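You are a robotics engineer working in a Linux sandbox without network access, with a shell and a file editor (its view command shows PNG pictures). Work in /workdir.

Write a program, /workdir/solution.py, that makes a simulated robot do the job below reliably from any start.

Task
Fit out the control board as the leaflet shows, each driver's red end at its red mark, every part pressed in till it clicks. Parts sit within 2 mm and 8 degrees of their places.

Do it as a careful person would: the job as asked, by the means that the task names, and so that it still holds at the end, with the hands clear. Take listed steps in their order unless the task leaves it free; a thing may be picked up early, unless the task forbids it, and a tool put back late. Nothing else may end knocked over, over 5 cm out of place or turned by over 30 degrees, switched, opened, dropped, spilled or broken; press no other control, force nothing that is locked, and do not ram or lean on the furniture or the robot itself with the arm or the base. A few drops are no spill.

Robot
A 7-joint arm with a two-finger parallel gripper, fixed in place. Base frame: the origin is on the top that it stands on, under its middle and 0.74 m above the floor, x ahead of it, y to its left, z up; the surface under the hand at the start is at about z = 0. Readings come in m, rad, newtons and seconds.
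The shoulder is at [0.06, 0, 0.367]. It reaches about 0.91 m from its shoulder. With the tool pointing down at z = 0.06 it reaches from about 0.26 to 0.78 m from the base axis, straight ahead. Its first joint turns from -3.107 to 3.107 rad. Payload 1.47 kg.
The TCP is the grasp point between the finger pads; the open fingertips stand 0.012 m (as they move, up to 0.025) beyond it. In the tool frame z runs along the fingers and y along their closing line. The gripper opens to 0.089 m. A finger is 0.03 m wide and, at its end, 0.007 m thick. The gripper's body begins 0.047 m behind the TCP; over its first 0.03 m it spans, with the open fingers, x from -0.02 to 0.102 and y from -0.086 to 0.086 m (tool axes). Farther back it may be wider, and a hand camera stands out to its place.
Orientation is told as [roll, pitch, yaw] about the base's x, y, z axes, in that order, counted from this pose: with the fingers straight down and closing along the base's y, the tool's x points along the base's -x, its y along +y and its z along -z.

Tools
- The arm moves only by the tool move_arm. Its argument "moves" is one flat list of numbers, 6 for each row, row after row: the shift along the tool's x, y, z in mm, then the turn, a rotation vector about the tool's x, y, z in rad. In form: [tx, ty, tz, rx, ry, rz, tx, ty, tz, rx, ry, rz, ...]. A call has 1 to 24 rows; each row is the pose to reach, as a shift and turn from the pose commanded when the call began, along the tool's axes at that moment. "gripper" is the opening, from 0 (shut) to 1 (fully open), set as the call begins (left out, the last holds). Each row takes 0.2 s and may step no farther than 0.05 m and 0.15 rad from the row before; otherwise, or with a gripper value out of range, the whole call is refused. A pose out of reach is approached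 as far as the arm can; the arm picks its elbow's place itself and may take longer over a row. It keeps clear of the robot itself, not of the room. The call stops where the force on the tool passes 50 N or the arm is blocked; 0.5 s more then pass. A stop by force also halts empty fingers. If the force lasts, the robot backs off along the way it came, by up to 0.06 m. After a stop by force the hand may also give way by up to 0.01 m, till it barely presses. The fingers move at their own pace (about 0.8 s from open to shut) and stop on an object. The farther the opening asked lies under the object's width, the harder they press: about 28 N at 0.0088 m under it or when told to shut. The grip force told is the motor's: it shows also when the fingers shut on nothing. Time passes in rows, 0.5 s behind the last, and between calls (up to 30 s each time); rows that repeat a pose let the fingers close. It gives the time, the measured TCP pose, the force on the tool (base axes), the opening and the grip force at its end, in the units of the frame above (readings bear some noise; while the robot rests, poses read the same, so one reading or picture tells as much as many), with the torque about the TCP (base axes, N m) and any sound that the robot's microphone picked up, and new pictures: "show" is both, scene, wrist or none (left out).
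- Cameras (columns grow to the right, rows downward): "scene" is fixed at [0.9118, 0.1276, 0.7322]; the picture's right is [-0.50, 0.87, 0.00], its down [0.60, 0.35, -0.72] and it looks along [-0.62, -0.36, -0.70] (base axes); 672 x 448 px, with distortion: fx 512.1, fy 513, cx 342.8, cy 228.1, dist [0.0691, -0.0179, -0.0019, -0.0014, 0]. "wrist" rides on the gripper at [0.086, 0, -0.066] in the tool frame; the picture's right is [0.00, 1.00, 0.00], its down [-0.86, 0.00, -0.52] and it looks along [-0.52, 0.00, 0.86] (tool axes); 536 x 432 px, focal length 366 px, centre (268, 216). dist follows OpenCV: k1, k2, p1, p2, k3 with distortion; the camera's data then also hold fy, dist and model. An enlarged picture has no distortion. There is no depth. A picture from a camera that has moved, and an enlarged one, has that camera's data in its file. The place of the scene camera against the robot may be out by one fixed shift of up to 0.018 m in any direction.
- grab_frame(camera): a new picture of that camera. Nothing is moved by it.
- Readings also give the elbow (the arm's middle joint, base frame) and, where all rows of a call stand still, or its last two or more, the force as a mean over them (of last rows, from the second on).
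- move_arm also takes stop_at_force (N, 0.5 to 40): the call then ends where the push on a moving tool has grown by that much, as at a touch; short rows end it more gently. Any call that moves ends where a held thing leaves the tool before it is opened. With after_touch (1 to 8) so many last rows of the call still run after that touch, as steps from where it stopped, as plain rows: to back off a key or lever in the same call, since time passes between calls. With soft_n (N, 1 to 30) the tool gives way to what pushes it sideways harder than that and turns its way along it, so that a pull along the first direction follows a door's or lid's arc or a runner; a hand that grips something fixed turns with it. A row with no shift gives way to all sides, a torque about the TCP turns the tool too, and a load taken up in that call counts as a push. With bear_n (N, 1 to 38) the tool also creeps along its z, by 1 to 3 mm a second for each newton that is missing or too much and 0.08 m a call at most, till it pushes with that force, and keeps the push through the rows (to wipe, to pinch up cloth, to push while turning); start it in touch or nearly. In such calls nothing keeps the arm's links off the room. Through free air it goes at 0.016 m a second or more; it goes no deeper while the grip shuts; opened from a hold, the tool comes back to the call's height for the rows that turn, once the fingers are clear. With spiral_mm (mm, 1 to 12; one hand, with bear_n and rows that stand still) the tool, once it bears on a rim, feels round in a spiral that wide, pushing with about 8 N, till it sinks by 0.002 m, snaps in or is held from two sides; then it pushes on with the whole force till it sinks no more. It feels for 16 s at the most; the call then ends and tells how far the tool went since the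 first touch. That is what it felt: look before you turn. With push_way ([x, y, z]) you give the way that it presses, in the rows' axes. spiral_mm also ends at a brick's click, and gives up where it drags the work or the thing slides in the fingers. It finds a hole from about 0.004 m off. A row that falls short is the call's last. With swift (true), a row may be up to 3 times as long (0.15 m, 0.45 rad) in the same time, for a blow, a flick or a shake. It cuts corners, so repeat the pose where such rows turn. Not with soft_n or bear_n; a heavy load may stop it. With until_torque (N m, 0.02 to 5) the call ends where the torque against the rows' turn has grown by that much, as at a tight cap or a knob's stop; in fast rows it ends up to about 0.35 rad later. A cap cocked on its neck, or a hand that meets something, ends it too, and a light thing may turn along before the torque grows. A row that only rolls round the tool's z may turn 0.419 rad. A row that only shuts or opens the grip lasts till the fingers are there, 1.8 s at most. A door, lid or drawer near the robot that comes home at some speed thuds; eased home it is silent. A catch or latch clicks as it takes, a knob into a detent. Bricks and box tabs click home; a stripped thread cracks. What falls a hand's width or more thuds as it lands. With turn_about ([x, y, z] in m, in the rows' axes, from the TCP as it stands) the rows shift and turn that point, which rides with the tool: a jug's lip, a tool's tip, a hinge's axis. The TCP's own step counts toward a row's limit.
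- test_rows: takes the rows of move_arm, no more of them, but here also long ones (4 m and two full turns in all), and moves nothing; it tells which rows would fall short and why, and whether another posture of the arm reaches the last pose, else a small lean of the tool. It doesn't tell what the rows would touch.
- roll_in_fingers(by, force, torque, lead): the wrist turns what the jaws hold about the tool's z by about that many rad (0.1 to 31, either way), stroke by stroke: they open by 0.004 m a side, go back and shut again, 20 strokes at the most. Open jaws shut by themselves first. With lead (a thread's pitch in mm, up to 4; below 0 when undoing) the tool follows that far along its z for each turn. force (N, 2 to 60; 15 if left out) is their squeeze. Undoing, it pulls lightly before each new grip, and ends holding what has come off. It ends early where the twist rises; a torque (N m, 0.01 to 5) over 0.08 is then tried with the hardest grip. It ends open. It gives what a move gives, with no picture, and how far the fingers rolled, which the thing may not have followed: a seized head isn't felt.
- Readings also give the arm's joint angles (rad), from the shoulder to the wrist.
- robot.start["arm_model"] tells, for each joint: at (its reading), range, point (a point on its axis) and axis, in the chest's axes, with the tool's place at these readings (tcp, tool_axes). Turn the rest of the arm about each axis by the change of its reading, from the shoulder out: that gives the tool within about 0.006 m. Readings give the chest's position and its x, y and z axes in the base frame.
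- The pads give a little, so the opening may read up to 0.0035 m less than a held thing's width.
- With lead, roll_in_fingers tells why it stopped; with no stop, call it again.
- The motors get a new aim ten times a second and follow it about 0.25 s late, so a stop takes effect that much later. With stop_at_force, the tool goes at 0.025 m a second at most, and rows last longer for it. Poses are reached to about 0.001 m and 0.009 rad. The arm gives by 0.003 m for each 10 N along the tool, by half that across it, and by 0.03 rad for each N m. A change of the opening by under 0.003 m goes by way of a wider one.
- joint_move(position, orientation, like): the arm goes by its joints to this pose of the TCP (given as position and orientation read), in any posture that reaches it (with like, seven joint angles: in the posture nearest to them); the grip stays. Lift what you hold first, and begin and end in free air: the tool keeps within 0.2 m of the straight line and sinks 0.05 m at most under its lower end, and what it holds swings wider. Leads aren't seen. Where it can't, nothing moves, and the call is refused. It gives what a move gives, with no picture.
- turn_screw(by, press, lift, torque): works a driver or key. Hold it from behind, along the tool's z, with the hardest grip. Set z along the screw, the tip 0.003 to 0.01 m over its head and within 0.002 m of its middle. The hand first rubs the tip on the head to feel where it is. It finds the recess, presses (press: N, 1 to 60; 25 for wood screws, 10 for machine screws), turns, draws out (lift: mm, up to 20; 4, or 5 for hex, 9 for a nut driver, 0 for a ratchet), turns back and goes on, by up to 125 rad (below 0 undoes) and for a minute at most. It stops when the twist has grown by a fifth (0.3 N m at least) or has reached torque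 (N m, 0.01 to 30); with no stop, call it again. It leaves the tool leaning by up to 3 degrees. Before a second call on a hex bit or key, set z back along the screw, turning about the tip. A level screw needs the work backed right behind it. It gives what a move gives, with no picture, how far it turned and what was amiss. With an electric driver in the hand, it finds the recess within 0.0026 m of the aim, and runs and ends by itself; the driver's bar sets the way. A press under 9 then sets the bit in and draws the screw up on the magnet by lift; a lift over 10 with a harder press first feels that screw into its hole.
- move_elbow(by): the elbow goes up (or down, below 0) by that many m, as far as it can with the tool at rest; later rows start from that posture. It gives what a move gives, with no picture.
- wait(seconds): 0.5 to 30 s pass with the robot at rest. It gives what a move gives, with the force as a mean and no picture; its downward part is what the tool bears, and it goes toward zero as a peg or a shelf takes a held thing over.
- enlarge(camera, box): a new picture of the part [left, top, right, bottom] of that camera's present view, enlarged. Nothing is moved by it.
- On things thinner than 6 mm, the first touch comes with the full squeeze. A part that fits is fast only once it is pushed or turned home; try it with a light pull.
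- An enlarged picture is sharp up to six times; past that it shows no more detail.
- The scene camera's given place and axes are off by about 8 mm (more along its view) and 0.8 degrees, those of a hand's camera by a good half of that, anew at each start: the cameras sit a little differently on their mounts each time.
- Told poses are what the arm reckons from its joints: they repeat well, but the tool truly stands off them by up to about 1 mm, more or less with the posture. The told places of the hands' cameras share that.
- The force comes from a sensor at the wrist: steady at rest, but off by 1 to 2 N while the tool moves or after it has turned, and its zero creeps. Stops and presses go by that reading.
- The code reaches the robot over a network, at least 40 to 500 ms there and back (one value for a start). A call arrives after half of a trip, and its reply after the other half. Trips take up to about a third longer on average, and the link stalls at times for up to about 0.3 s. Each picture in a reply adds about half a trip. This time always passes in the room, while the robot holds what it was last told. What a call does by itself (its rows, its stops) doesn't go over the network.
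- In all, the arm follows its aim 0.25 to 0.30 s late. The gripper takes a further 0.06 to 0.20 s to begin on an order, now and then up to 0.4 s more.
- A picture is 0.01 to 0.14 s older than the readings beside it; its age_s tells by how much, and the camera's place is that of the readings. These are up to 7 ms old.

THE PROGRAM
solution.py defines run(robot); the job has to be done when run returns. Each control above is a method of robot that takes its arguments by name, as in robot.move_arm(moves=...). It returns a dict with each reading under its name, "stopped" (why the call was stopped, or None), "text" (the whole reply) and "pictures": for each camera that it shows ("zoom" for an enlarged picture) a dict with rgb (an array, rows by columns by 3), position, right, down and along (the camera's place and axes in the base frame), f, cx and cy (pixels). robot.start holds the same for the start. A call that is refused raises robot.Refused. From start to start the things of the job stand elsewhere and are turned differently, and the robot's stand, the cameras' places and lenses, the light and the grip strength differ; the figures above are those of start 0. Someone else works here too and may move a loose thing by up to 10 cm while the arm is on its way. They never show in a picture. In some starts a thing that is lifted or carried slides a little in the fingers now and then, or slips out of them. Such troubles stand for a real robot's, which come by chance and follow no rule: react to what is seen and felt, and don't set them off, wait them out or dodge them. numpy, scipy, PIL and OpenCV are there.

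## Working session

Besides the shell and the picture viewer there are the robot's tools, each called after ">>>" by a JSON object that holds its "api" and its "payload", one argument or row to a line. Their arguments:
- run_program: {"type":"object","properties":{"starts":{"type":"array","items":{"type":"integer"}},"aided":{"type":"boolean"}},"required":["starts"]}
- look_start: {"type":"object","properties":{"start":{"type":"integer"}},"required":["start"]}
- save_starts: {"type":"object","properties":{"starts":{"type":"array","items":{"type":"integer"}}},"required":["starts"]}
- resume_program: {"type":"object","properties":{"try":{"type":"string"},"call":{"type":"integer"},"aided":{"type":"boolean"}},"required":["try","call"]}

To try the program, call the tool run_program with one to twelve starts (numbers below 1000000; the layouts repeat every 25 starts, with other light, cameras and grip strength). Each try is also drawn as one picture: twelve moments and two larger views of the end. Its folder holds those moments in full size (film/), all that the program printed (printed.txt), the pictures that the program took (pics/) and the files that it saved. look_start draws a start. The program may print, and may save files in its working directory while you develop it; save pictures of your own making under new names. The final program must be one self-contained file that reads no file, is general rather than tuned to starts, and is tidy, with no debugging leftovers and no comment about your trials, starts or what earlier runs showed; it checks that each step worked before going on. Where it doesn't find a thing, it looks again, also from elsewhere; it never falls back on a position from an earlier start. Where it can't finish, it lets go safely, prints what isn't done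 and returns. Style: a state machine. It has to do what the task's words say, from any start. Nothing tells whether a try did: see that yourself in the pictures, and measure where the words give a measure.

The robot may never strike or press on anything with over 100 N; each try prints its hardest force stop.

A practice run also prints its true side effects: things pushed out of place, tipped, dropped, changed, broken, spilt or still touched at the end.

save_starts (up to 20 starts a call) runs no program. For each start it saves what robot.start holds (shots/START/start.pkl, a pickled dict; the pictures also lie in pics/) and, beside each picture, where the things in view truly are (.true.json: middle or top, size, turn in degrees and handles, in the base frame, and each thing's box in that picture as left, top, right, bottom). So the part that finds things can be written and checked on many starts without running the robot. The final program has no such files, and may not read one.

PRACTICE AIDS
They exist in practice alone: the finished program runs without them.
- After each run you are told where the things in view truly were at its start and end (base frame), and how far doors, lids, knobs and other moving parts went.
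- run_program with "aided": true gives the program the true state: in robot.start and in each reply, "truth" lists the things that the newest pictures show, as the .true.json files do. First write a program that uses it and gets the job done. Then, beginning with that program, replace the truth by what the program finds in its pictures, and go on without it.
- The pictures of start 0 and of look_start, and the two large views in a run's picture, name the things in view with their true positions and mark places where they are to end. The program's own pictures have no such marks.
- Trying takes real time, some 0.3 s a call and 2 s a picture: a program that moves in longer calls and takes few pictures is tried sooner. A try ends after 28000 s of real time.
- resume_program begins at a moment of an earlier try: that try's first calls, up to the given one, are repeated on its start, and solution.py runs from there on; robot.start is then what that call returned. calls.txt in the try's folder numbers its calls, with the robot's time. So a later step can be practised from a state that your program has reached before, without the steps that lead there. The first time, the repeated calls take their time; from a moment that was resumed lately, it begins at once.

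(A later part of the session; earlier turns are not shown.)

```bash
cd /workdir; cat src/30_vision.py
```

```text
# ----------------------------------------------------------------------------
# Vision: pictures, and fitting the shapes to them.
# ----------------------------------------------------------------------------


def ramp(x, width):
    return np.clip(0.5 + x / width, 0, 1)


def likeness(hsv, material):
    """How much pixels look like a material (an index, or an array of them), from 0 to 1."""
    hue, spread, s0, s1, v0, v1 = np.moveaxis(LOOK_TABLE[material], -1, 0)
    h, s, v = np.moveaxis(hsv, -1, 0)
    s = s + COLOURED[material] * np.clip(v - 0.85, 0, 0.17)   # glare washes colours out
    return (ramp(spread - np.abs((h - hue + 180) % 360 - 180), 8) * ramp(np.minimum(s - s0, s1 - s), 0.12)
            * ramp(v - v0, 0.06) * ramp(v1 - v, 0.12) * ramp(GREENEST[material] - s * np.cos((h - 120) * DEG), 0.06))


def to_hsv(image):
    return cv2.cvtColor(np.maximum(image, 1e-3), cv2.COLOR_RGB2HSV)


def first_hit(things, eye, rays):
    """How far, in its own lengths, each ray goes before it meets one of the things, and what material it meets."""
    depth, material, directions = np.full(len(rays), np.inf), np.zeros(len(rays), int), unit(rays)
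    for thing in things:
        shape, offset = thing.kind.shape, thing.middle - eye
        near = np.flatnonzero(offset @ offset - np.maximum(directions @ offset, 0) ** 2 < shape.radius ** 2)
        if len(near):
            hits, boxes, _ = shape.cast(apply(inverse(thing.T), eye), rays[near] @ thing.T[:3, :3])
            first = hits < depth[near]
            depth[near[first]], material[near[first]] = hits[first], shape.material[boxes[first]]
    return depth, material


class View:
    """A picture with the pose of its camera (x right, y down, z ahead)."""

    def __init__(self, picture, correction=None, gains=1.0):
        self.rgb, self.gains = picture["rgb"], gains
        self.height, self.width = self.rgb.shape[:2]
        u, _, vt = np.linalg.svd(np.column_stack([picture[k] for k in ("right", "down", "along")]))
        self.told = pose(u @ vt, 1000 * np.asarray(picture["position"]))
        self.T = self.told if correction is None else self.told @ correction
        self.f, self.centre = picture["f"], np.array([picture["cx"], picture["cy"]]) - 0.5
        self.tool = self.told @ inverse(CAMERA)
        self.hiding = []   # known things that may hide others
        self.blurred = {}

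    @property
    def eye(self):
        return self.T[:3, 3]

    def image(self, blur=0.7):
        if blur not in self.blurred:
            self.blurred[blur] = cv2.GaussianBlur(self.rgb * np.float32(self.gains / 255), (0, 0), blur)
        return self.blurred[blur]

    def sample(self, uv, blur=0.7):
        uv = uv.astype(np.float32)
        return cv2.remap(self.image(blur), uv[..., 0], uv[..., 1], cv2.INTER_LINEAR, borderMode=cv2.BORDER_REPLICATE)

    def likeness(self, points, material):
        """How much the picture looks like a material at a grid of points."""
        return likeness(to_hsv(self.sample(self.project(points), 1.0)), MATERIALS.index(material))

    def project(self, points):
        local = (points - self.eye) @ self.T[:3, :3]
        return self.centre + self.f * local[..., :2] / np.maximum(local[..., 2:], 1.0)

    def rays(self, uv):
        xy = (uv - self.centre) / self.f
        return np.concatenate([xy, np.ones_like(xy[..., :1])], -1) @ self.T[:3, :3].T

    def on_level(self, uv, z):
        rays = self.rays(np.asarray(uv, float))
        return self.eye + rays * ((z - self.eye[2]) / np.minimum(rays[..., 2:], -1e-3))

    def shows(self, uv, margin=0):
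        return ((uv >= margin) & (uv <= [self.width - 1 - margin, self.height - 1 - margin])).all(-1)

    def scale_at(self, point):
        """Pixels to the mm."""
        return self.f / max((point - self.eye) @ self.T[:3, 2], 1.0)

    def hidden_from(self, rays):
        """How far along each ray a known thing begins to hide the rest."""
        return first_hit(self.hiding, self.eye, rays)[0]

    def sees(self, points, margin=0):
        """Which of the points are in the picture and not behind a known thing."""
        seen = self.shows(self.project(points), margin)
        seen[seen] = self.hidden_from(points[seen] - self.eye) > 1
        return seen

    def overlooks(self, points, margin=0):
        """Which of the points are seen from near enough, and steeply enough, to tell what lies there."""
        offsets = points - self.eye
        ranges = np.linalg.norm(offsets, axis=1)
        return self.sees(points, margin) & (ranges < 520) & (-offsets[:, 2] > 0.55 * ranges)


class Edges:
    """The edge points of a shape that a view should show, and where the picture has them."""

    def __init__(self, shape, T, view, limit=500):
        self.view, self.shape = view, shape
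        eye = apply(inverse(T), view.eye)
        sight = unit(eye - shape.edge)
        facing1, facing2 = (sight * shape.side1).sum(1) > 0, (sight * shape.side2).sum(1) > 0
        index = np.flatnonzero((facing1 | facing2) & view.shows(view.project(apply(T, shape.edge)), 4))
        if len(index) > 2 * limit:
            index = index[np.linspace(0, len(index) - 1, 2 * limit).astype(int)]
        index = index[shape.cast(eye, shape.edge[index] - eye, 0.03)[0] > 1]
        index = index[view.hidden_from(apply(T, shape.edge[index]) - view.eye) > 0.994]
        points, outward = shape.edge[index], shape.side1[index] + shape.side2[index]
        across = unit(np.cross(shape.along[index], sight[index]))
        across *= np.where((across * outward).sum(1) < 0, -1, 1)[:, None]
        step = across * 1.5 / view.scale_at(T[:3, 3])
        faces = []
        for side in (-step, step):
            depth, hit, axis = shape.cast(eye, points + side - eye)
            faces.append(np.where(np.isfinite(depth), 3 * shape.material[hit] + axis, 0))
        keep = faces[0] != faces[1]
        crease = (facing1 & facing2)[index, None]
        self.rounding = (np.where(crease, unit(outward), across) - outward)[keep]
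        self.index, self.across = index[keep], across[keep]
        self.inner, self.outer = faces[0][keep] // 3, faces[1][keep] // 3
        self.points = points[keep] + self.rounding * shape.bevel[shape.edge_box[self.index], None]

    def search(self, T, reach):
        """Look across each edge, up to reach mm to both sides, for the best step of colour."""
        view, rows = self.view, np.arange(len(self.index))
        uv = view.project(apply(T, self.points))
        tangent = unit(view.project(apply(T, self.points + 0.1 * self.shape.along[self.index])) - uv)
        normal = tangent[:, ::-1] * [-1, 1]
        normal *= np.sign(((view.project(apply(T, self.points + 0.1 * self.across)) - uv) * normal).sum(1))[:, None]
        self.reach = max(reach * view.scale_at(T[:3, 3]), 1.5)
        pitch = 0.5 if self.reach < 7 else 1.0
        offsets = pitch * np.arange(-math.ceil(self.reach / pitch) - 5, math.ceil(self.reach / pitch) + 6)
        line = uv[:, None] + offsets[:, None] * normal[:, None]
        profile = sum(view.sample(line + k * tangent[:, None]) for k in (-1.5, 0, 1.5)) / 3
        slope = np.linalg.norm(profile[:, 2:] - profile[:, :-2], axis=2)[:, 3:-3] / (2 * pitch)
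        hsv = to_hsv(profile)
        inside = likeness(hsv, self.inner[:, None]) - likeness(hsv, self.outer[:, None])
        agreement = np.clip(inside[:, :-10] - inside[:, 10:], -0.2, 1)
        peak = slope[:, 1:-1] * (slope[:, 1:-1] >= np.maximum(slope[:, 2:], slope[:, :-2]))
        offsets = offsets[5:-5]
        merit = np.sqrt(peak) * (0.3 + agreement) * np.exp(-(offsets / self.reach) ** 2)
        best = merit.argmax(1)
        a, b, c = (slope[rows, best + k] for k in range(3))
        self.miss = offsets[best] + pitch * np.clip(0.5 * (a - c) / np.minimum(a - 2 * b + c, -1e-9), -0.5, 0.5)
        self.found, self.normal = uv + self.miss[:, None] * normal, normal
        self.strength = np.clip(peak[rows, best] / 0.012 - 0.4, 0, 1)
        self.weight = self.strength * (0.25 + 0.75 * np.maximum(agreement[rows, best], 0))
        self.weight *= np.where(self.inner == self.outer, 0.5, 1)

    def linearised(self, T):
        """Residuals in pixels, and their derivatives by a twist of the shape."""
        view, points = self.view, apply(T, self.points)
        local = (points - view.eye) @ view.T[:3, :3]
        xy = local[:, :2] / local[:, 2:]
        gradient = (np.c_[self.normal, -(self.normal * xy).sum(1)] * view.f / local[:, 2:]) @ view.T[:3, :3].T
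        residual = ((view.centre + view.f * xy - self.found) * self.normal).sum(1)
        return residual, np.c_[gradient, np.cross(points - T[:3, 3], gradient)]


def stiffness(shift, twist, axes=None):
    """The weight matrix of a prior with these standard deviations (along the given axes)."""
    axes = np.kron(np.eye(2), np.eye(3) if axes is None else axes)
    return axes @ np.diag(1 / np.r_[np.broadcast_to(shift, 3), np.broadcast_to(twist, 3)] ** 2) @ axes.T


def fit_edges(shape, T, views, prior, reaches, anchor=None, limit=500):
    """Move a shape till its edges lie on those in the views. Gives the pose, its weight matrix
    and the share of the edges that were found in place."""
    anchor = T if anchor is None else anchor
    weight, support = prior, 0.0
    for reach in reaches:
        sets = [e for e in (Edges(shape, T, view, limit) for view in views) if len(e.index) > 5]
        if not sets:
            break
        for edges in sets:
            edges.search(T, reach)
        residual, jacobian = (np.concatenate(x) for x in zip(*(e.linearised(T) for e in sets)))
        trust = np.concatenate([e.weight for e in sets])
        scale = np.concatenate([np.full(len(e.index), max(e.reach / 4, 0.5)) for e in sets])
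        offset, step = difference(T, anchor), np.zeros(6)
        for widen in (3, 2, 1.5, 1, 1, 1):
            w = 0.1 * trust / ((widen * scale) ** 2 + (residual + jacobian @ step) ** 2)
            weight = (jacobian.T * w) @ jacobian + prior
            step = -np.linalg.solve(weight, (jacobian.T * w) @ residual + prior @ offset)
        T = nudged(T, step)
        counts = np.concatenate([np.where(e.inner == e.outer, 0.3, 1) for e in sets])
        close = np.exp(-((residual + jacobian @ step) / np.maximum(2 * scale, 1.5)) ** 2)
        support = np.average(close * np.concatenate([e.strength for e in sets]), weights=counts)
    return T, weight, support


class Patch:
    """A square of a view about a point, resampled, for comparing areas of colour with a shape."""

    def __init__(self, view, middle, radius, cell):
        self.view, self.middle, self.cell = view, middle, cell
        self.pitch = cell * view.scale_at(middle)
        steps = np.arange(-round(radius / cell), round(radius / cell) + 1) * self.pitch
        self.uv = view.project(middle) + np.stack(np.meshgrid(steps, steps), -1)
        self.hsv = to_hsv(view.sample(self.uv, max(0.7, round(0.8 * self.pitch) / 2)))
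        self.rays = view.rays(self.uv)
        self.hidden, backdrop = (x.reshape(self.uv.shape[:2]) for x in first_hit(view.hiding, view.eye, self.rays.reshape(-1, 3)))
        self.novel = 1 - likeness(self.hsv, backdrop)   # what the known things do not account for
        self.usable = view.shows(self.uv) & (self.hidden > (middle - view.eye) @ view.T[:3, 2])
        self.maps = {}

    def likeness(self, material):
        if material not in self.maps:
            self.maps[material] = likeness(self.hsv, material)
        return self.maps[material]

    def draw(self, shape, T):
        """The materials that the shape would show: a window of the patch, and its labels."""
        cells = (self.view.project(apply(T, shape.corners.reshape(-1, 3))) - self.uv[0, 0]) / self.pitch
        x0, y0 = np.clip(np.floor(cells.min(0)), 0, len(self.uv) - 1).astype(int)
        x1, y1 = np.clip(np.ceil(cells.max(0)), 0, len(self.uv) - 1).astype(int) + 1
        window = np.s_[y0:y1, x0:x1]
        depth, hit, _ = shape.cast(apply(inverse(T), self.view.eye), self.rays[window].reshape(-1, 3) @ T[:3, :3])
        seen = np.isfinite(depth) & (depth < self.hidden[window].ravel())
        return window, np.where(seen, shape.material[hit], 0).reshape(y1 - y0, x1 - x0)

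    def gain(self, material, colours):
        """What each cell speaks for showing this material rather than the background."""
        key = (material, colours)
        if key not in self.maps:
            claimed = np.max([self.likeness(c) for c in colours], axis=0)
            own = self.likeness(material)
            if COLOURED[material]:
                gain = own + claimed * self.novel - 1
            elif MATERIALS[material] == "metal":
                gain = 0 * own
            else:
                gain = 0.3 * (own * (1 - claimed) * (1 + self.novel) - 1)
            self.maps[key] = (gain * self.usable).astype(np.float32)
        return self.maps[key]

    def slide(self, shape, T, colours):
        """Slide the shape over the patch to where it suits best. Gives its merit and pose."""
        window, labels = self.draw(shape, T)
        total = sum(cv2.matchTemplate(self.gain(m, colours), (labels == m).astype(np.float32), cv2.TM_CCORR)
                    for m in set(shape.material))
        _, merit, _, (x, y) = cv2.minMaxLoc(total)
        shift = self.view.T[:3, :2] @ [x - window[1].start, y - window[0].start] * self.cell
        return merit * self.cell ** 2, shifted(T, shift)

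    def compare(self, shape, T, colours):
        """The merit of a pose (mm^2), and how well the area of the shape's own colour is matched (0 to 1)."""
        window, labels = self.draw(shape, T)
        merit = sum(self.gain(m, colours)[window][labels == m].sum() for m in set(shape.material))
        own = ((labels == colours[0]) & self.usable[window]).astype(np.uint8)
        near = cv2.dilate(np.pad(own, 6), np.ones((13, 13), np.uint8)) > 0
        seen = self.likeness(colours[0]) * self.usable
        beyond = np.pad(seen * self.novel, 6)[window[0].start:window[0].stop + 12, window[1].start:window[1].stop + 12]
        excess = (beyond * near * np.pad(labels == 0, 6, constant_values=True)).sum()
        return merit * self.cell ** 2, (seen[window] * own).sum() / max(own.sum() + excess, 50 / self.cell ** 2)


def find_footprints(kind, views, centre, reach, yaws, cell=3.0):
    """Places where the views, laid flat, show the footprint of a kind: (score, pose), the best first."""
    material, level, granted, rectangles = FOOTPRINTS[kind]
    steps = np.arange(-reach, reach + 1, cell)
    grid = np.stack([*np.meshgrid(steps + centre[0], steps + centre[1]), np.full((len(steps),) * 2, level)], -1)
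    total, count = np.zeros((2, len(steps), len(steps)), np.float32)
    for view in views:
        seen = view.sees(view.on_level(view.project(grid), 0), 2)
        total += seen * view.likeness(grid, material)
        count += seen
    evidence = 2 * np.where(count > 0, total / np.maximum(count, 1), np.float32(granted)) - 1
    spans = [(weight, *box(material, x, y, 0)[1:3]) for weight, x, y in rectangles]
    size = round(max(np.linalg.norm(np.maximum(np.abs(lo), np.abs(hi))) for _, lo, hi in spans) / cell)
    offsets = np.stack(np.meshgrid(*[np.arange(-size, size + 1) * cell] * 2), -1)
    scores = []
    for yaw in yaws:
        local = offsets @ turn(EZ * yaw)[:2, :2]
        template = sum(weight * ramp(np.minimum(local - lo[:2], hi[:2] - local).min(-1), cell) for weight, lo, hi in spans)
        template /= np.abs(template).sum()
        scores.append(cv2.filter2D(evidence, -1, template.astype(np.float32), borderType=cv2.BORDER_REPLICATE))
    best, which = np.max(scores, 0), np.argmax(scores, 0)
    peaks = np.argwhere(best >= cv2.dilate(best, np.ones((9, 9), np.uint8)))
    peaks = sorted(map(tuple, peaks), key=lambda p: -best[p])[:12]
    return [(best[p], flat_pose(*grid[p][:2], yaws[which[p]])) for p in peaks]


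def centred_leaflet(T, views):
    """A pose of the leaflet's face, slid along its foot to where the views show most paper."""
    x, z = np.meshgrid(np.arange(-500, 501, 2.0), np.arange(6, 60, 4.0))
    grid = apply(T, np.stack([x, 0 * x, z], -1))
    evidence = sum(view.sees(grid, 2) * (view.likeness(grid, "paper") - 0.4) for view in views).sum(0)
    width = round(LEAFLET.shape.high[0])
    return shifted(T, T[:3, 0] * x[0, np.convolve(evidence, np.ones(width), "same").argmax()])


def distinct(candidates, count, apart):
    """The best poses among these (merit, pose) whose orientations lie apart."""
    kept = []
    for _, T in sorted(candidates, key=lambda c: -c[0]):
        if len(kept) < count and all(np.sum(T[:3, :3] * other[:3, :3]) < 1 + 2 * math.cos(apart) for other in kept):
            kept.append(T)
    return kept


class Match:
    """A pose of a part that has been fitted to a view, and how well it suits."""

    def __init__(self, kind, T, view, prior, reaches, anchor=None, limit=500, patch=None):
        self.kind, self.view = kind, view
        self.T, self.weight, self.support = fit_edges(kind.shape, T, [view], prior, reaches, anchor, limit)
        patch = patch or Patch(view, apply(self.T, kind.shape.middle), kind.shape.radius + 3, 0.3)
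        self.area, self.overlap = patch.compare(kind.shape, self.T, kind.colours)
        self.quality = self.overlap * (0.5 + 0.5 * self.support)
        self.merit = self.area + 150 * self.support
        self.good = self.support > 0.6 and self.quality + self.support > 1.15
        self.sure = self.quality > 0.68 and self.support > 0.79
        self.followed = self.good or self.support > 0.72   # enough for a part that was expected there


def recognise(kind, view, middle, orientations, shakes=0):
    """The pose, near a point and near one of the orientations, in which a part suits the view best.
    Till one is sure, the best so far are shaken and fitted anew, so many times over."""
    shape, chance = kind.shape, np.random.default_rng(0)
    coarse, fine = (Patch(view, middle, shape.radius + 14, cell) for cell in (0.8, 0.35))
    slack, firm = stiffness((2, 2, 8), 0.2, view.T[:3, :3]), stiffness((1.5, 1.5, 5), 0.12, view.T[:3, :3])

    def slid(R, point):
        return coarse.slide(shape, pose(R, point - R @ shape.middle), kind.colours)

    def shaken(T):
        point = apply(T, shape.middle)
        return slid(turn(chance.normal(0, 0.2, 3)) @ T[:3, :3], point + chance.normal(0, 6) * unit(point - view.eye))[1]

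    def roughly(T):
        T = fit_edges(kind.outline, T, [view], slack, (3, 2, 1.2, 0.8), limit=120)[0]
        match = Match(kind, T, view, firm, (0.8,), limit=120, patch=fine)
        return match.merit, match.T

    def best_of(poses):
        return max((Match(kind, T, view, firm, (1.0, 0.6, 0.35), patch=fine) for T in poses), key=lambda m: m.merit)

    rough = [roughly(T) for T in distinct([slid(R, middle) for R in orientations], 12, 0.3)]
    for count in range(shakes + 1):
        if count:
            rough += [roughly(shaken(T @ twin)) for T in distinct(rough, 3, 0.4) for twin in 2 * kind.twins]
        best = best_of(distinct(rough, 4, 0.2))
        best = best_of(best.T @ twin for twin in kind.twins)
        if best.sure or best.support < 0.25 + 0.08 * count:
            break
        rough.append((best.merit, best.T))
    return best
```

```bash
cd /workdir; cat src/40_arm.py src/50_world.py
```

```text
# ----------------------------------------------------------------------------
# The arm.
# ----------------------------------------------------------------------------

FINGERS_DOWN = np.diag([-1.0, 1.0, -1.0])
CAMERA_TILT = 0.544
CAMERA = pose(np.column_stack([EY, (-math.cos(CAMERA_TILT), 0, -math.sin(CAMERA_TILT)),
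                               (-math.sin(CAMERA_TILT), 0, math.cos(CAMERA_TILT))]), (86.2, 0, -65.1))
WIDEST = 88.9
GIVE = 0.3   # mm that the arm yields for each N along the tool


class Kinematics:
    """Joint angles to poses and back, for many at once."""

    LEVER = 200.0   # mm that count as much as one rad
    LINK_BALLS = ((2, 4, 75.0, 1), (4, 5, 56.0, 6), (5, 7, 50.0, 2))   # from joint, to joint, radius, count

    def __init__(self, start):
        model = start["arm_model"]
        chest = pose(np.array(start["chest axes"]).T, 1000 * np.array(start["chest position"]))
        self.rest, self.limits = np.array(model["at"]), np.array(model["range"]).T + [[0.15], [-0.15]]
        self.limits[0, 3], self.limits[1, 3] = 0.62, self.limits[1, 3] + 0.1
        self.axes = unit(np.array(model["axis"]) @ chest[:3, :3].T)
        self.points = apply(chest, 1000 * np.array(model["point"]))
        self.tool = chest @ pose(np.array(model["tool_axes"]).T, 1000 * np.array(model["tcp"]))
        self.tool[:3, :3] = turn(rotvec(self.tool[:3, :3]))

    def forward(self, joints):
        """The tool's poses, and the joints' points and axes."""
        R, t, points, axes = np.eye(3), np.zeros((len(joints), 3)), [], []
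        for axis, point, angle in zip(self.axes, self.points, (joints - self.rest).T):
            K = np.cross(np.eye(3), axis)
            points.append(R @ point + t)
            R = R @ (np.eye(3) + np.sin(angle)[:, None, None] * K + (1 - np.cos(angle))[:, None, None] * (K @ K))
            t = points[-1] - R @ point
            axes.append(R @ axis)
        poses = np.tile(np.eye(4), (len(joints), 1, 1))
        poses[:, :3, :3], poses[:, :3, 3] = R, t
        return poses @ self.tool, np.stack(points, 1), np.stack(axes, 1)

    def balls(self, joints):
        """Balls that cover the elbow, the forearm and the wrist: their middles and radii."""
        points = self.forward(joints)[1]
        middles = [points[:, a - 1] + share * (points[:, b - 1] - points[:, a - 1])
                   for a, b, _, count in self.LINK_BALLS for share in np.arange(1, count + 1) / count]
        return np.stack(middles, 1), np.concatenate([[radius] * count for _, _, radius, count in self.LINK_BALLS])

    def inverse(self, goals, near=None):
        """Joint angles for the goals, with the elbow up or else near a given posture, and how
        awkward each is (infinite if it is out of reach)."""
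        joints = np.zeros((len(goals), 7))
        if near is None:
            wrist = goals[:, :3, 3] - 240 * goals[:, :3, 2] - self.points[0]
            joints[:] = (0, 0.4, 0, 1.8, 0, 0.9, 0)
            joints[:, 0] = np.arctan2(wrist[:, 1], wrist[:, 0])
            miss = rotvec(goals[:, :3, :3].transpose(0, 2, 1) @ self.forward(joints)[0][:, :3, :3])
            joints[:, 6] = wrap(-miss[:, 2])
            liked, liking = np.zeros(7), np.array([0, 0, 60, 0, 8, 0, 0])
        else:
            joints[:] = liked = near
            liking = np.full(7, 10)
        for step in range(28):
            poses, points, axes = self.forward(joints)
            miss = np.c_[goals[:, :3, 3] - poses[:, :3, 3],
                         self.LEVER * rotvec(goals[:, :3, :3] @ poses[:, :3, :3].transpose(0, 2, 1))]
            jacobian = np.concatenate([np.cross(axes, poses[:, None, :3, 3] - points), self.LEVER * axes], 2)
            beyond = joints - np.clip(joints, *self.limits)
            if near is None and step < 14:
                joints[:, 6], beyond[:, 6] = wrap(joints[:, 6]), 0
            barrier, damping = 3000.0 * (beyond != 0), 4000.0 * 0.7 ** step + 20
            normal = jacobian @ jacobian.transpose(0, 2, 1) + np.eye(7) * (liking + barrier + damping)[:, None]
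            pull = (jacobian @ miss[..., None])[..., 0] - liking * (joints - liked) - barrier * beyond
            change = np.linalg.solve(normal, pull[..., None])[..., 0]
            joints += change / np.maximum(np.abs(change).max(1, keepdims=True) / 0.5, 1)
        ease = np.linalg.svd(jacobian, compute_uv=False)[:, -1]
        awkward = np.abs(joints[:, 2]) + 0.2 * np.abs(joints[:, 4]) + 15 / np.maximum(ease, 1)
        reached = (np.linalg.norm(miss, axis=1) < 1.5) & (np.abs(beyond).max(1) < 0.05) & (ease > 10)
        return joints, np.where(reached, awkward, np.inf)


class Trouble(Exception):
    """A step did not work."""


class Arm:
    """The robot's controls, in this program's units."""

    def __init__(self, robot):
        self.robot, self.kinematics = robot, Kinematics(robot.start)
        self.clicks = 0        # how many have been heard
        self.note(robot.start)
        self.aim = self.tool   # the commanded pose
        self.asked = WIDEST    # the commanded opening

    def note(self, reply):
        R = Rotation.from_euler("xyz", reply["orientation"]).as_matrix() @ FINGERS_DOWN
        self.tool = pose(R, 1000 * np.array(reply["position"]))
        self.joints, self.opening = np.array(reply["joint angles"]), 1000 * reply["gripper_width"]
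        self.force, self.stopped, self.text = np.array(reply["ft_force"]), reply["stopped"], reply["text"]
        self.clicks += bool(re.search(r"heard:.*(snap|click)", self.text))

    def rows(self, poses):
        local = [inverse(self.aim) @ T for T in poses]
        return [float(x) for T in local for x in np.r_[T[:3, 3], rotvec(T[:3, :3])]]

    def slide(self, *goals, step=20.0, **options):
        """Go through the goals in straight lines, step mm to a row. Tells whether it got there."""
        path = [self.aim]
        for goal in goals:
            start, twist = path[-1], difference(goal, path[-1])
            count = math.ceil(max(np.linalg.norm(twist[:3]) / step, np.linalg.norm(twist[3:]) / 0.08, 1e-3))
            path += [nudged(start, twist * (k + 1) / count) for k in range(count)]
        for first in range(1, len(path), 24):
            piece = path[first:first + 24]
            self.note(self.robot.move_arm(moves=self.rows(piece), **options))
            if self.stopped:
                self.aim = self.reached_on(path[first - 1:first + 24])
                return False
            self.aim = piece[-1]
        if np.linalg.norm(self.aim[:3, 3] - self.tool[:3, 3]) > 3 + 1.5 * GIVE * np.linalg.norm(self.force):
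            self.aim = self.tool
            return False
        return True

    def reached_on(self, path):
        """The place on a path that the tool has come to."""
        fine = [nudged(a, difference(b, a) * share) for a, b in zip(path, path[1:]) for share in np.linspace(0, 1, 11)]
        nearest = min(fine, key=lambda T: np.linalg.norm(T[:3, 3] - self.tool[:3, 3]))
        return nearest if np.linalg.norm(nearest[:3, 3] - self.tool[:3, 3]) < 2.5 else self.tool

    def swing(self, goal, joints):
        """Go by the joints. Tells whether the robot took the order."""
        angles = Rotation.from_matrix(goal[:3, :3] @ FINGERS_DOWN).as_euler("xyz")
        try:
            self.note(self.robot.joint_move(position=(goal[:3, 3] / 1000).tolist(), orientation=angles.tolist(),
                                            like=joints.tolist()))
        except self.robot.Refused:
            return False
        self.aim = self.tool if self.stopped else goal
        if self.stopped or np.linalg.norm(goal[:3, 3] - self.tool[:3, 3]) > 6:
            raise Trouble(f"the arm did not get through ({self.stopped})")
        return True

    def grip(self, opening):
        if abs(opening - self.asked) > 0.5:
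            self.asked = min(opening, WIDEST)
            self.note(self.robot.move_arm(moves=[0.0] * 18, gripper=self.asked / WIDEST))
            for _ in range(3):
                before = self.opening
                if abs(before - self.asked) < 1.0:
                    break
                self.rest()
                if abs(self.opening - before) < 0.5:
                    break

    def rest(self):
        self.note(self.robot.wait(seconds=0.5))

# ----------------------------------------------------------------------------
# What is known of the bench, and moving through it.
# ----------------------------------------------------------------------------

TALL, LOW = 280.0, 42.0   # nothing on the bench is higher than the first, no loose thing higher than the second


class Thing:
    def __init__(self, kind, T):
        self.kind, self.T = kind, T

    @property
    def middle(self):
        return apply(self.T, self.kind.shape.middle)


class World:
    def __init__(self, arm):
        self.arm, self.stand = arm, Thing(STAND, np.eye(4))
        self.board = self.leaflet = None
        self.racks, self.loose, self.strays = [], [], []
        self.seated = {}       # socket: part
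        self.held = None       # a part; its grip is its pose in the tool's frame
        self.unknown = TALL    # below this height there may be things that have not been seen

    def things(self, *without):
        every = [self.stand, self.board, self.leaflet, *self.racks, *self.loose, *self.strays, *self.seated.values()]
        return [t for t in every if t is not None and t not in without]

    def obstacles(self, *without, floor=0.0):
        solids = [t.kind.solid.at(t.T) for t in self.things(*without)]
        solids.append(Solid.of([box("none", 4000, 4000, (-100, floor))], 0.3))
        if self.board:
            solids.append(FENCE.solid.at(self.board.T))
        return Solid.joined(solids)

    def outside(self, points, rim=0):
        """How far points lie outside of the work area; with a rim, outside of its inner part."""
        local = apply(inverse(self.board.T), points)[..., :2]
        return np.linalg.norm(local - np.clip(local, *(WORK_AREA + [[rim], [-rim]])), axis=-1)

    def seats(self, socket):
        """The poses that a part may have in a socket."""
        return [self.board.T @ socket.seat @ flat_pose(0, 0, yaw) for yaw in (0, math.pi)[:1 + socket.kind.symmetric]]

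    def hand(self):
        """The hand as it is now, with what it holds."""
        solids = [hand(round(self.arm.opening)).solid]
        return Solid.joined(solids + ([self.held.kind.solid.at(self.held.grip)] if self.held else []))

    def arm_clearance(self, joints, obstacles):
        middles, radii = self.arm.kinematics.balls(joints)
        return (obstacles.distances(middles).min(2) - radii).min(1)

    def postures(self, poses, obstacles):
        """Joint angles for the poses and how awkward they are; infinitely so where the arm has no room."""
        joints, awkward = self.arm.kinematics.inverse(poses)
        return joints, np.where(self.arm_clearance(joints, obstacles) > 5, awkward, np.inf)

    def passable(self, start, end, moving, obstacles):
        """Whether there is room on the way from one posture to another; less will do near the ends."""
        count = int(np.abs(end - start) @ (700, 700, 500, 500, 250, 250, 110) / 12) + 3
        joints = np.linspace(start, end, min(count, 160))
        poses = self.arm.kinematics.forward(joints)[0]
        room = np.minimum(moving.clearance(poses, obstacles, 15.0), self.arm_clearance(joints, obstacles))
        way = np.r_[0, np.linalg.norm(np.diff(poses[:, :3, 3], axis=0), axis=1).cumsum()]
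        return (room > np.minimum(12, np.minimum(room[0] + 0.1 * way, room[-1] + 0.1 * (way[-1] - way))) - 1).all()

    def aloft(self, joints):
        """This posture, and postures ever higher above it and nearer to the middle of the arm's reach."""
        kinematics, found = self.arm.kinematics, [joints]
        T = kinematics.forward(joints[None])[0][0]
        radial = (T[:3, 3] - kinematics.points[0]) * [1, 1, 0]
        inward = unit(radial) * np.clip(np.linalg.norm(radial), 330, 500) - radial
        upright = rotvec(aligning(T[:3, 2], -EZ))
        for rise, share in ((40, 0), (90, 0.3), (180, 0.6), (max(380 - T[2, 3], 190), 1)):
            goal = nudged(T, np.r_[rise * EZ + share * inward, share * upright])
            (higher,), (awkward,) = kinematics.inverse(goal[None], near=found[-1])
            if np.isfinite(awkward):
                found.append(higher)
        return found

    def route(self, end):
        """The lowest free way to a posture, as a list of postures; None if there is none."""
        start, moving, obstacles = self.arm.joints, self.hand(), self.obstacles(floor=self.unknown)
        if self.passable(start, end, moving, obstacles):
            return [end]
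        ladders = []
        for rungs in (self.aloft(start), self.aloft(end)):
            ladders.append(rungs[:1])
            for rung in rungs[1:]:
                if self.passable(ladders[-1][-1], rung, moving, obstacles):
                    ladders[-1].append(rung)
        up, down = ladders
        for i, k in sorted(itertools.product(range(len(up)), range(len(down))), key=sum)[1:]:
            if self.passable(up[i], down[k], moving, obstacles):
                way, short = [start] + up[1:i + 1] + down[k::-1], []
                while len(way) > 1:
                    skip = next((n for n in range(len(way) - 1, 1, -1)
                                 if self.passable(way[0], way[n], moving, obstacles)), 1)
                    short.append(way[skip])
                    way = way[skip:]
                return short
        return None

    def travel(self, goal, joints):
        """Take the tool to a pose, in the given posture. Tells whether a way was found."""
        way = self.route(joints)
        return way is not None and all(self.swing(q, goal if q is way[-1] else None) for q in way)

    def swing(self, joints, goal=None, splits=2):
        arm = self.arm
        if arm.swing(arm.kinematics.forward(joints[None])[0][0] if goal is None else goal, joints):
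            return True
        return splits > 0 and self.swing((arm.joints + joints) / 2, None, splits - 1) and self.swing(joints, goal, splits - 1)
```

```bash
cd /workdir; cat src/60_sight.py
```

```text
# ----------------------------------------------------------------------------
# Looking: finding the board, the leaflet, the racks and the parts.
# ----------------------------------------------------------------------------

# Colours that parts are spotted by, and the colours on the board that may pass for them.
FAMILIES, LOOKALIKES = ([[MATERIALS.index(m) for m in names.split()] for names in group] for group in (
    ("blue", "gold yellow orange", "red", "green", "purple"), ("blue teal", "yellow red", "red", "green", "blue")))
ANYHOW = Rotation.random(900, random_state=0).as_matrix()
CLOSE_VIEWS = [(170, 0, 0.0), (170, -15, 0.3), (170, 20, 0.5), (230, 0, 0.6), (230, -20, 0.8), (230, 31, 1.0),
               (230, 50, 1.2), (320, -20, 1.6), (320, 0, 1.6), (320, 45, 1.8)]   # distance, pitch in degrees, cost
WIDE_VIEWS = [(330, 15, 0.0), (330, 0, 0.2), (330, 31, 0.3), (400, -15, 0.8)]


def viewpoint(target, distance, pitch, azimuth):
    """The pose of the tool in which its camera looks straight at a point."""
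    R = turn(EZ * azimuth) @ turn(EY * pitch * DEG) @ FINGERS_DOWN
    return pose(R, target - R @ apply(CAMERA, (0, 0, distance)))


def over(thing, point, margin=0.0):
    """Whether a point lies above or in a thing that stands level."""
    local, shape = apply(inverse(thing.T), point)[..., :2], thing.kind.shape
    return ((local > shape.low[:2] - margin) & (local < shape.high[:2] + margin)).all(-1)


def paint(mask, view, thing, boxes):
    for corners in apply(thing.T, thing.kind.shape.corners[boxes]):
        if ((corners - view.eye) @ view.T[:3, 2]).min() > 20:
            cv2.fillConvexPoly(mask, cv2.convexHull(view.project(corners).round().astype(np.int32)), 1)


class Sight:
    def __init__(self, world):
        self.world, self.arm = world, world.arm
        self.lens = View(self.arm.robot.start["pictures"]["wrist"])
        self.correction, self.gains = np.eye(4), None   # of the camera's place and of its colours

    # Pictures

    def view_of(self, picture, *without):
        gains = TABLE_COLOUR * 255 / np.median(picture["rgb"], axis=(0, 1)) if self.gains is None else self.gains
        view = View(picture, self.correction, gains)
        self.arm.tool = view.tool   # the camera's place is told more steadily than the tool's
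        view.hiding = self.world.things(*without) + [Thing(hand(round(self.arm.opening - 1.5)), view.tool)]
        held = self.world.held
        if held and held not in without:
            view.hiding.append(Thing(held.kind, view.tool @ held.grip))
        return view

    def snap(self):
        """A whole picture. Only the hand, the stand and the leaflet count as hiding things."""
        world = self.world
        small = [t for t in world.things() if t not in (world.stand, world.leaflet)]
        return self.view_of(self.arm.robot.grab_frame(camera="wrist")["pictures"]["wrist"], *small)

    def zoom(self, point, size, *without):
        """An enlarged picture of what lies round a point, size mm across."""
        lens = self.lens
        lens.T = self.arm.tool @ CAMERA @ self.correction
        whole = np.array([lens.width, lens.height])
        extent = whole * np.clip(size * lens.scale_at(point) / lens.height, 1 / 6, 1)
        corner = np.clip(lens.project(point) - extent / 2, 0, whole - extent)
        reply = self.arm.robot.enlarge(camera="wrist", box=[round(x) for x in (*corner, *(corner + extent))])
        return self.view_of(reply["pictures"]["zoom"], *without)

    def close_up(self, part, T):
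        return self.zoom(apply(T, part.kind.shape.middle), 2 * part.kind.shape.radius + 8, part)

    def refit(self, part, T, view=None, twist=0.02):
        """Fit a part closely, near a pose that it should have."""
        view = view or self.close_up(part, T)
        prior = stiffness(2.0, twist, view.tool[:3, :3])
        rough = fit_edges(part.kind.shape, T, [view], stiffness(1.0, twist, view.tool[:3, :3]), (2.0, 1.2))[0]
        return Match(part.kind, rough, view, prior, (0.8, 0.5, 0.35, 0.3), limit=900)

    def measure_grip(self):
        """Find how the held part sits between the fingers. Tells whether it was made out."""
        part = self.world.held
        view = self.close_up(part, self.arm.tool @ part.grip)
        T, twist = view.tool @ part.grip, (0.02, 0.06, 0.02)
        match = self.refit(part, T, view, twist)
        if match.support < 0.8 or np.linalg.norm(match.T[:3, 3] - T[:3, 3]) > 1.5:
            wider = self.zoom(apply(T, part.kind.shape.middle), 2 * part.kind.shape.radius + 24, part)
            turns = [turn(view.tool[:3, 1] * angle * DEG) @ T[:3, :3] for angle in range(-90, 91, 10)]
            found = recognise(part.kind, wider, apply(T, part.kind.shape.middle), turns, 2)
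            other = self.refit(part, found.T, None, twist)
            if other.support + 0.3 * other.quality > match.support + 0.3 * match.quality + 0.05:
                match = other
        if match.followed:
            part.grip = inverse(view.tool) @ match.T
        return match.followed

    def board_from_here(self, socket):
        """The board's pose as the camera has it from where it is now."""
        board = self.world.board
        T, centre, prior = board.T, apply(board.T, socket.seat[:3, 3]), stiffness(1.5, 0.008)
        views = [self.zoom(centre, size, board) for size in (95, 42)]
        T = fit_edges(BOARD.shape, T, views[:1], prior, (2.5, 1.5, 0.8), limit=1500)[0]
        T, _, support = fit_edges(BOARD.shape, T, views, prior, (0.6, 0.4, 0.3), board.T, 3000)
        return T if support > 0.45 else board.T

    # Where to look from

    def rate_viewpoints(self, poses):
        """Postures for the poses, and what it costs to go there."""
        obstacles = self.world.obstacles(floor=self.world.unknown)
        joints, cost = self.world.postures(poses, obstacles)
        cost += 0.08 * np.abs(joints - self.arm.joints).sum(1)
        return joints, np.where(self.world.hand().clearance(poses, obstacles, 15.0) > 12, cost, np.inf)

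    def look_at(self, point, views=CLOSE_VIEWS, azimuth=None, shun=(), without=()):
        """Point the camera at a point, from the wanted side or at least not from a shunned one."""
        options = list(itertools.product(views, np.arange(16) * math.pi / 8))
        poses = np.array([viewpoint(point, distance, pitch, a) for (distance, pitch, _), a in options])
        joints, cost = self.rate_viewpoints(poses)
        targets, hiders = point + 9 * np.array([EX, -EX, EY, -EY, -0.5 * EZ]), self.world.things(*without)
        for k in np.flatnonzero(np.isfinite(cost)):
            eye, ((_, _, extra), a) = apply(poses[k], CAMERA[:3, 3]), options[k]
            cost[k] += extra + 4 * np.mean(first_hit(hiders, eye, targets - eye)[0] < 0.97)
            cost[k] += 0 if azimuth is None else 2 * abs(wrap(a - azimuth))
            cost[k] += sum(3 * max(1 - np.linalg.norm(unit(eye - point) - unit(other - point)) / 0.7, 0) for other in shun)
        return any(np.isfinite(cost[k]) and self.world.travel(poses[k], joints[k]) for k in np.argsort(cost)[:8])

    # The fixed things

    def find_board(self):
        start = self.arm.robot.start["pictures"]["scene"]
        scene = View(start, gains=TABLE_COLOUR.mean() * 255 / np.median(start["rgb"]))
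        scene.hiding = [self.world.stand]
        yaws, axis = np.arange(0, 180, 5) * DEG, self.arm.kinematics.points[0] * [1, 1, 0]
        guesses = [T[:3, 3] for _, T in find_footprints(BOARD, [scene], axis, 700, yaws, 4.0)[:2]]
        ahead = heading(self.arm.tool[:3, 3] - axis)
        guesses += [axis + turn(EZ * (ahead + a)) @ (380 * EX) for a in (0, 0.7, -0.7)]
        for guess in guesses:
            if not self.look_at(guess, [(450, 31, 0), (450, 15, 0.3)]):
                continue
            view = self.snap()
            score, T = find_footprints(BOARD, [view], guess, 360, yaws)[0]
            if score > 0.3:
                self.balance(view, T)
                view = self.zoom(T[:3, 3], 190)
                patch, prior = Patch(view, T[:3, 3], 125, 1.0), stiffness(4, (0.02, 0.02, 0.06))
                fits = [fit_edges(BOARD.shape, T @ pose(turn(EZ * a)), [view], prior, (5, 3, 2, 1)) for a in (0, math.pi)]
                T, _, support = max(fits, key=lambda fit: patch.compare(BOARD.shape, fit[0], BOARD.colours)[0])
                if support > 0.4:
                    self.world.board = Thing(BOARD, flat_pose(*view.on_level(view.project(T[:3, 3]), 0)[:2], heading(T[:3, 0])))
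                    return True
        return False

    def balance(self, view, board):
        """Set the colours by the bare table round the board."""
        points = np.array([(x, y, 0) for x in range(-200, 201, 8) for y in range(-160, 161, 8)
                           if abs(x) > 115 or abs(y) > 70], float)
        points = apply(board, points)
        colours = view.sample(view.project(points[view.sees(points)])[None], 1.5)[0] / view.gains
        brightness = colours.sum(1)
        tint = np.median(colours / brightness[:, None], axis=0)
        self.gains = TABLE_COLOUR / (tint * np.percentile(brightness, 70))

    def find_leaflet(self):
        world, views = self.world, []
        board = world.board.T
        yaws = heading(board[:3, 0]) + np.arange(-40, 41, 2) * DEG
        for x in (0, -140, 140, -280, 280):
            if not self.look_at(apply(board, (x, 150, 0)), [(520, 20, 0), (520, 0, 0.2), (460, 31, 0.4)],
                                azimuth=heading(-board[:3, 1])):
                continue
            views.append(self.snap())
            score, T = find_footprints(LEAFLET, views, apply(board, (0, 180, 0)), 480, yaws, 4.0)[0]
            prior = stiffness((10, 10, 0.5), (0.003, 0.003, 0.05))
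            T, weight, _ = fit_edges(LEAFLET.shape, centred_leaflet(T @ LEAFLET_LEAN, views), views, prior, (10, 6, 4, 3))
            if score > 0.45 and np.linalg.inv(weight)[:2, :2].trace() < 9:
                world.leaflet, world.unknown = Thing(LEAFLET, T), LOW
                return True
        return False

    def calibrate(self):
        """Look at the board from all round, and work out where it is and how the camera sits."""
        board, sightings = self.world.board, []
        guess = board.T

        def misfit(x):
            correction, T = nudged(np.eye(4), x[:6]), nudged(guess, x[6:])
            return np.concatenate([root @ difference(told @ correction @ seen, T) for told, seen, root in sightings]
                                  + [x[:3] / 4, x[3:6] / 0.012, [T[2, 3] / 0.5], T[2, :2] / 0.002])

        for distance, pitch, azimuth in ((250, 20, 0), (220, 0, 1.5), (220, -15, 0), (220, 0, -1.5), (220, 38, 3.14),
                                         (220, -10, 2.4)):
            if not self.look_at(board.middle, [(distance, pitch, 0), (distance + 60, 15, 1)],
                                heading(-guess[:3, 1]) + azimuth, without=[board]):
                continue
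            view = self.zoom(board.middle, 170, board)
            T = Patch(view, board.middle, 160, 1.0).slide(BOARD.shape, board.T, BOARD.colours)[1]
            T, weight, support = fit_edges(BOARD.shape, T, [view], stiffness(5, 0.02), (3, 2, 1.5, 1, 0.7, 0.5), limit=900)
            if support > 0.62:
                spread = np.linalg.inv(weight) + np.linalg.inv(stiffness(0.3, 0.001))
                sightings.append((view.told, inverse(view.T) @ T, np.linalg.cholesky(np.linalg.inv(spread)).T))
                x = least_squares(misfit, np.zeros(12), x_scale=[1, 1, 1, 0.01, 0.01, 0.01] * 2, loss="soft_l1", f_scale=3).x
                self.correction, board.T = nudged(np.eye(4), x[:6]), nudged(guess, x[6:])
        return len(sightings) >= 3

    # The loose things

    def survey(self, distance, finished, first=None):
        """Look over the work area, always where most is still unseen, till all is seen or it is finished."""
        world = self.world
        (x0, y0), (x1, y1) = WORK_AREA
        cells, targets = (apply(world.board.T, [(x, y, 8) for x in np.arange(x0 + rim, x1 - rim + 1, step)
                                                for y in np.arange(y0 + rim, y1 - rim + 1, step)])
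                          for rim, step in ((0, 25), (75, 100)))
        cells = cells[Solid.joined([t.kind.solid.at(t.T) for t in (world.stand, world.leaflet)]).distances(cells).min(1) > 0]
        poses = np.array([viewpoint(target, distance, pitch, a) for target in targets for pitch in (-10, 20, 45)
                          for a in (np.arange(6) + distance / 100) * math.pi / 3])
        joints, cost = self.rate_viewpoints(poses)
        poses, joints, cost = (x[np.isfinite(cost)] for x in (poses, joints, cost))
        covers = np.array([self.coverage(T, cells) for T in poses])
        worth = np.ones(len(cells)) if first is None else 1 + 30 / (1 + (np.linalg.norm(cells - first, axis=1) / 100) ** 4)
        while not finished():
            gain = covers @ worth
            best = np.argmax(gain / (2 + cost + 0.1 * np.abs(joints - self.arm.joints).sum(1)))
            if gain[best] < 3:
                return
            if world.travel(poses[best], joints[best]):
                self.scan()
                worth[covers[best]] = 0
            covers[best] = False

    def coverage(self, tool, cells):
        """The cells that a picture from this pose shows well."""
        lens, world = self.lens, self.world
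        lens.T, lens.hiding = tool @ CAMERA, [world.stand, world.leaflet, Thing(hand(round(self.arm.opening)), tool)]
        return lens.overlooks(cells, 25)

    def scan(self, focus=None):
        """Bring what is known of the things in view up to date. Those near the focus are looked at anew.
        Gives the parts that were recognised."""
        world, view = self.world, self.snap()
        self.update_racks(view)
        hsv = to_hsv(view.image(0.8))
        vivid = hsv[..., 1] * hsv[..., 2] > 0.06
        colours = [vivid & (np.max([likeness(hsv, m) for m in family], axis=0) > 0.5) for family in FAMILIES]
        for part in list(world.loose):
            if view.overlooks(part.middle + 14 * np.array([EX, -EX, EY, -EY]), 3).all():
                near = focus is not None and np.linalg.norm(part.middle - focus) < (70 if part.range > 260 else 12)
                if near or not self.still_there(view, colours, part):
                    world.loose.remove(part)
        world.strays = [s for s in world.strays if not view.overlooks(s.middle[None], 25)[0]]
        found, tried = [], np.zeros(hsv.shape[:2], bool)
        while blob := self.next_blob(view, hsv, colours, tried):
            pixels, whole = blob
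            tried[pixels[:, 1], pixels[:, 0]] = True
            (x, y), size, angle = cv2.minAreaRect(view.on_level(pixels, 12)[:, :2].astype(np.float32))
            ours = max(size) < 70 and world.outside(np.array([x, y, 0])) < 60
            shares = {m: likeness(hsv[pixels[:, 1], pixels[:, 0]], m).mean() for family in FAMILIES for m in family}
            kinds = [k for k in PART_KINDS if shares[k.colours[0]] > 0.25 or max(shares[c] for c in k.colours) > 0.5]
            part = self.identify(view, pixels.mean(0), kinds) if ours and whole else None
            if part:
                world.loose = [p for p in world.loose if np.linalg.norm(p.middle - part.middle) > 9] + [part]
                found.append(part)
            elif whole or not ours:
                stray = Kind("stray", [box("none", *np.add(size, 2), (0, min(max(size) + 5, 32)))], spacing=100.0)
                stray.kinds = kinds if ours else []
                world.strays.append(Thing(stray, flat_pose(x, y, angle * DEG)))
        world.strays = [s for s in world.strays if all(np.linalg.norm(s.middle - p.middle) > 16 for p in world.loose)]
        return [p for p in found if p in world.loose]

    def still_there(self, view, colours, part):
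        own, mask = part.kind.colours[0], np.zeros((view.height, view.width), np.uint8)
        paint(mask, view, part, part.kind.shape.material == own)
        pixels = np.argwhere(mask)[:, ::-1]
        if not len(pixels):
            return True
        others = first_hit(self.world.things(part), view.eye, view.on_level(pixels, part.middle[2]) - view.eye)[0] > 0.97
        shown = np.any(colours, axis=0)[mask > 0]
        return others.mean() < 0.4 or shown[others].mean() > 0.35

    def next_blob(self, view, hsv, colours, tried):
        """The largest patch of a part's colour that no known thing accounts for: its pixels, and
        whether the picture shows all of it."""
        world, best, most = self.world, None, 22.0
        known, board = np.zeros((2, view.height, view.width), np.uint8)
        for part in world.loose + list(world.seated.values()):
            paint(known, view, part, np.s_[:])
        paint(board, view, world.board, [0])
        margin = np.ones((2 * round(2 + 900 / max(view.eye[2], 100)) + 1,) * 2, np.uint8)
        for lookalikes, mask in zip(LOOKALIKES, colours):
            explained = known.copy()
            paint(explained, view, world.board, np.isin(BOARD.shape.material, lookalikes))
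            explained = cv2.dilate(explained, margin) > 0
            explained |= (board > 0) & (likeness(hsv, MATERIALS.index("pcb")) > 0.3)
            mask = cv2.morphologyEx((mask & ~explained & ~tried).astype(np.uint8), cv2.MORPH_CLOSE, np.ones((3, 3), np.uint8))
            count, labels, stats, centres = cv2.connectedComponentsWithStats(mask)
            points = view.on_level(centres, 12)
            for k in np.flatnonzero(stats[1:, 4] > 14) + 1:
                area = stats[k, 4] / view.scale_at(points[k]) ** 2
                if area > most and view.overlooks(points[k][None])[0]:
                    pixels = np.argwhere((labels == k) & ~tried)[:, ::-1]
                    if len(pixels) > 14:
                        best, most = (pixels, view.shows(pixels, 3).all()), area
        return best

    def identify(self, wide, pixel, kinds):
        """The part that shows at a pixel of a whole picture, if it is of one of the kinds."""
        world = self.world
        if not kinds:
            return None
        raised = any(over(t, wide.on_level(pixel, 20), 3) for t in world.racks + [world.board])
        middles = {k: wide.on_level(pixel, 30 if k is STICK else 22 if raised else 9) for k in kinds}
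        view = self.zoom(wide.on_level(pixel, 15), 58, *world.strays, *world.racks)
        matches = [recognise(k, view, middles[k], [turn(EZ * yaw) @ T[:3, :3] for T, _ in k.rests
                                                   for yaw in np.arange(24) * 15 * DEG]) for k in kinds]
        matches.sort(key=lambda m: -m.merit)
        best = self.settle(matches[0], view)
        if not best.sure and (best is matches[0] or best.support < 0.7):
            best = matches[0]
            for kind in [m.kind for m in matches]:
                if not best.sure:
                    best = max(best, recognise(kind, view, middles[kind], ANYHOW, 6), key=lambda m: m.merit)
            best = self.settle(best, view)
        fixed = Solid.joined([TABLE, BOARD.solid.at(world.board.T)]).with_berth(0)
        body = Solid.of(best.kind.shape.boxes[:1]).clearance(best.T[None], fixed)[0]
        if not best.good or body < -0.025 * np.linalg.norm(best.T[:3, 3] - view.eye):
            return None
        part = Thing(best.kind, best.T)
        part.match, part.range = best, np.linalg.norm(part.middle - view.eye)
        return part

    def settle(self, match, view):
        """Set a match down on what bears it, if it lies as a part at rest does."""
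        kind, racks, view, settled = match.kind, self.world.racks, copy.copy(view), []
        view.hiding = view.hiding + racks
        prior = stiffness((1.5, 1.5, 0.25), (0.004, 0.004, 0.1))
        for seen in [match.T @ twin for twin in kind.twins[:1 if match.sure else None]]:
            middle = apply(seen, kind.shape.middle)
            rest = max((T for T, _ in kind.rests), key=lambda T: T[2, :3] @ seen[2, :3])
            R = seen[:3, :3] @ aligning(rest[2, :3], seen[2, :3])
            T, ray = pose(R, middle - R @ kind.shape.middle), middle - view.eye
            levels = [] if any(over(rack, middle, -3) for rack in racks) else [0.0]
            if any(over(rack, middle, 4) for rack in racks):
                levels += [RACK_TOP] + [RACK_TOP - kind.foot] * bool(rest[2, 2] > 0.99)
            doubt = 1 if match.sure else 2
            for drop in kind.lowest(T) - np.array(levels):
                if abs(drop) < doubt * (3.5 + 0.025 * np.linalg.norm(ray)) and rest[2, :3] @ seen[2, :3] > math.cos(doubt * 9 * DEG):
                    rough = fit_edges(kind.outline, shifted(T, -drop * ray / ray[2]), [view], prior, (2.5, 1.2)[:2 * doubt - 2])[0]
                    settled.append(Match(kind, rough, view, prior, (0.8, 0.5, 0.35)))
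        level = max(settled, key=lambda m: m.merit, default=match)
        if settled and not level.sure:
            beside = [shifted(level.T, turn(EZ * angle) @ EX) for angle in np.arange(6) * math.pi / 3]
            level = max([level] + [Match(kind, T, view, prior, (0.6, 0.5, 0.35)) for T in beside], key=lambda m: m.merit)
        return level if level.quality > match.quality - 0.05 and level.support > match.support - 0.12 else match

    def update_racks(self, view):
        world = self.world
        top = np.array([(x, y, RACK_TOP) for x in range(-72, 73, 8) for y in (-13, 13)], float)
        for rack in list(world.racks):
            points = apply(rack.T, top)
            points = points[view.overlooks(points, 3)]
            if len(points) > 12 and view.likeness(points[None], "grey").mean() < 0.3:
                world.racks.remove(rack)
        centre = view.on_level(view.centre, RACK_TOP)
        reach = 3 * round(np.linalg.norm(centre - view.eye) * 0.36)
        for score, T in find_footprints(RACK, [view], centre, reach, np.arange(0, 180, 4) * DEG):
            same = [rack for rack in world.racks if over(rack, apply(T, top), 2).mean() > 0.2]
            if score < 0.36 or world.outside(T[:3, 3]) > 0 or over(world.board, apply(T, top), -5).any():
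                continue
            if any(rack.score > score + 0.1 or rack.eye is view.T for rack in same):
                continue
            T, _, support = fit_edges(RACK.shape, T, [view], stiffness((5, 5, 0.3), (0.002, 0.002, 0.05)), (7, 4, 2.5, 1.5))
            if support > 0.3:
                rack = Thing(RACK, T)
                rack.score, rack.eye = score, view.T
                world.racks = [r for r in world.racks if r not in same] + [rack]
```

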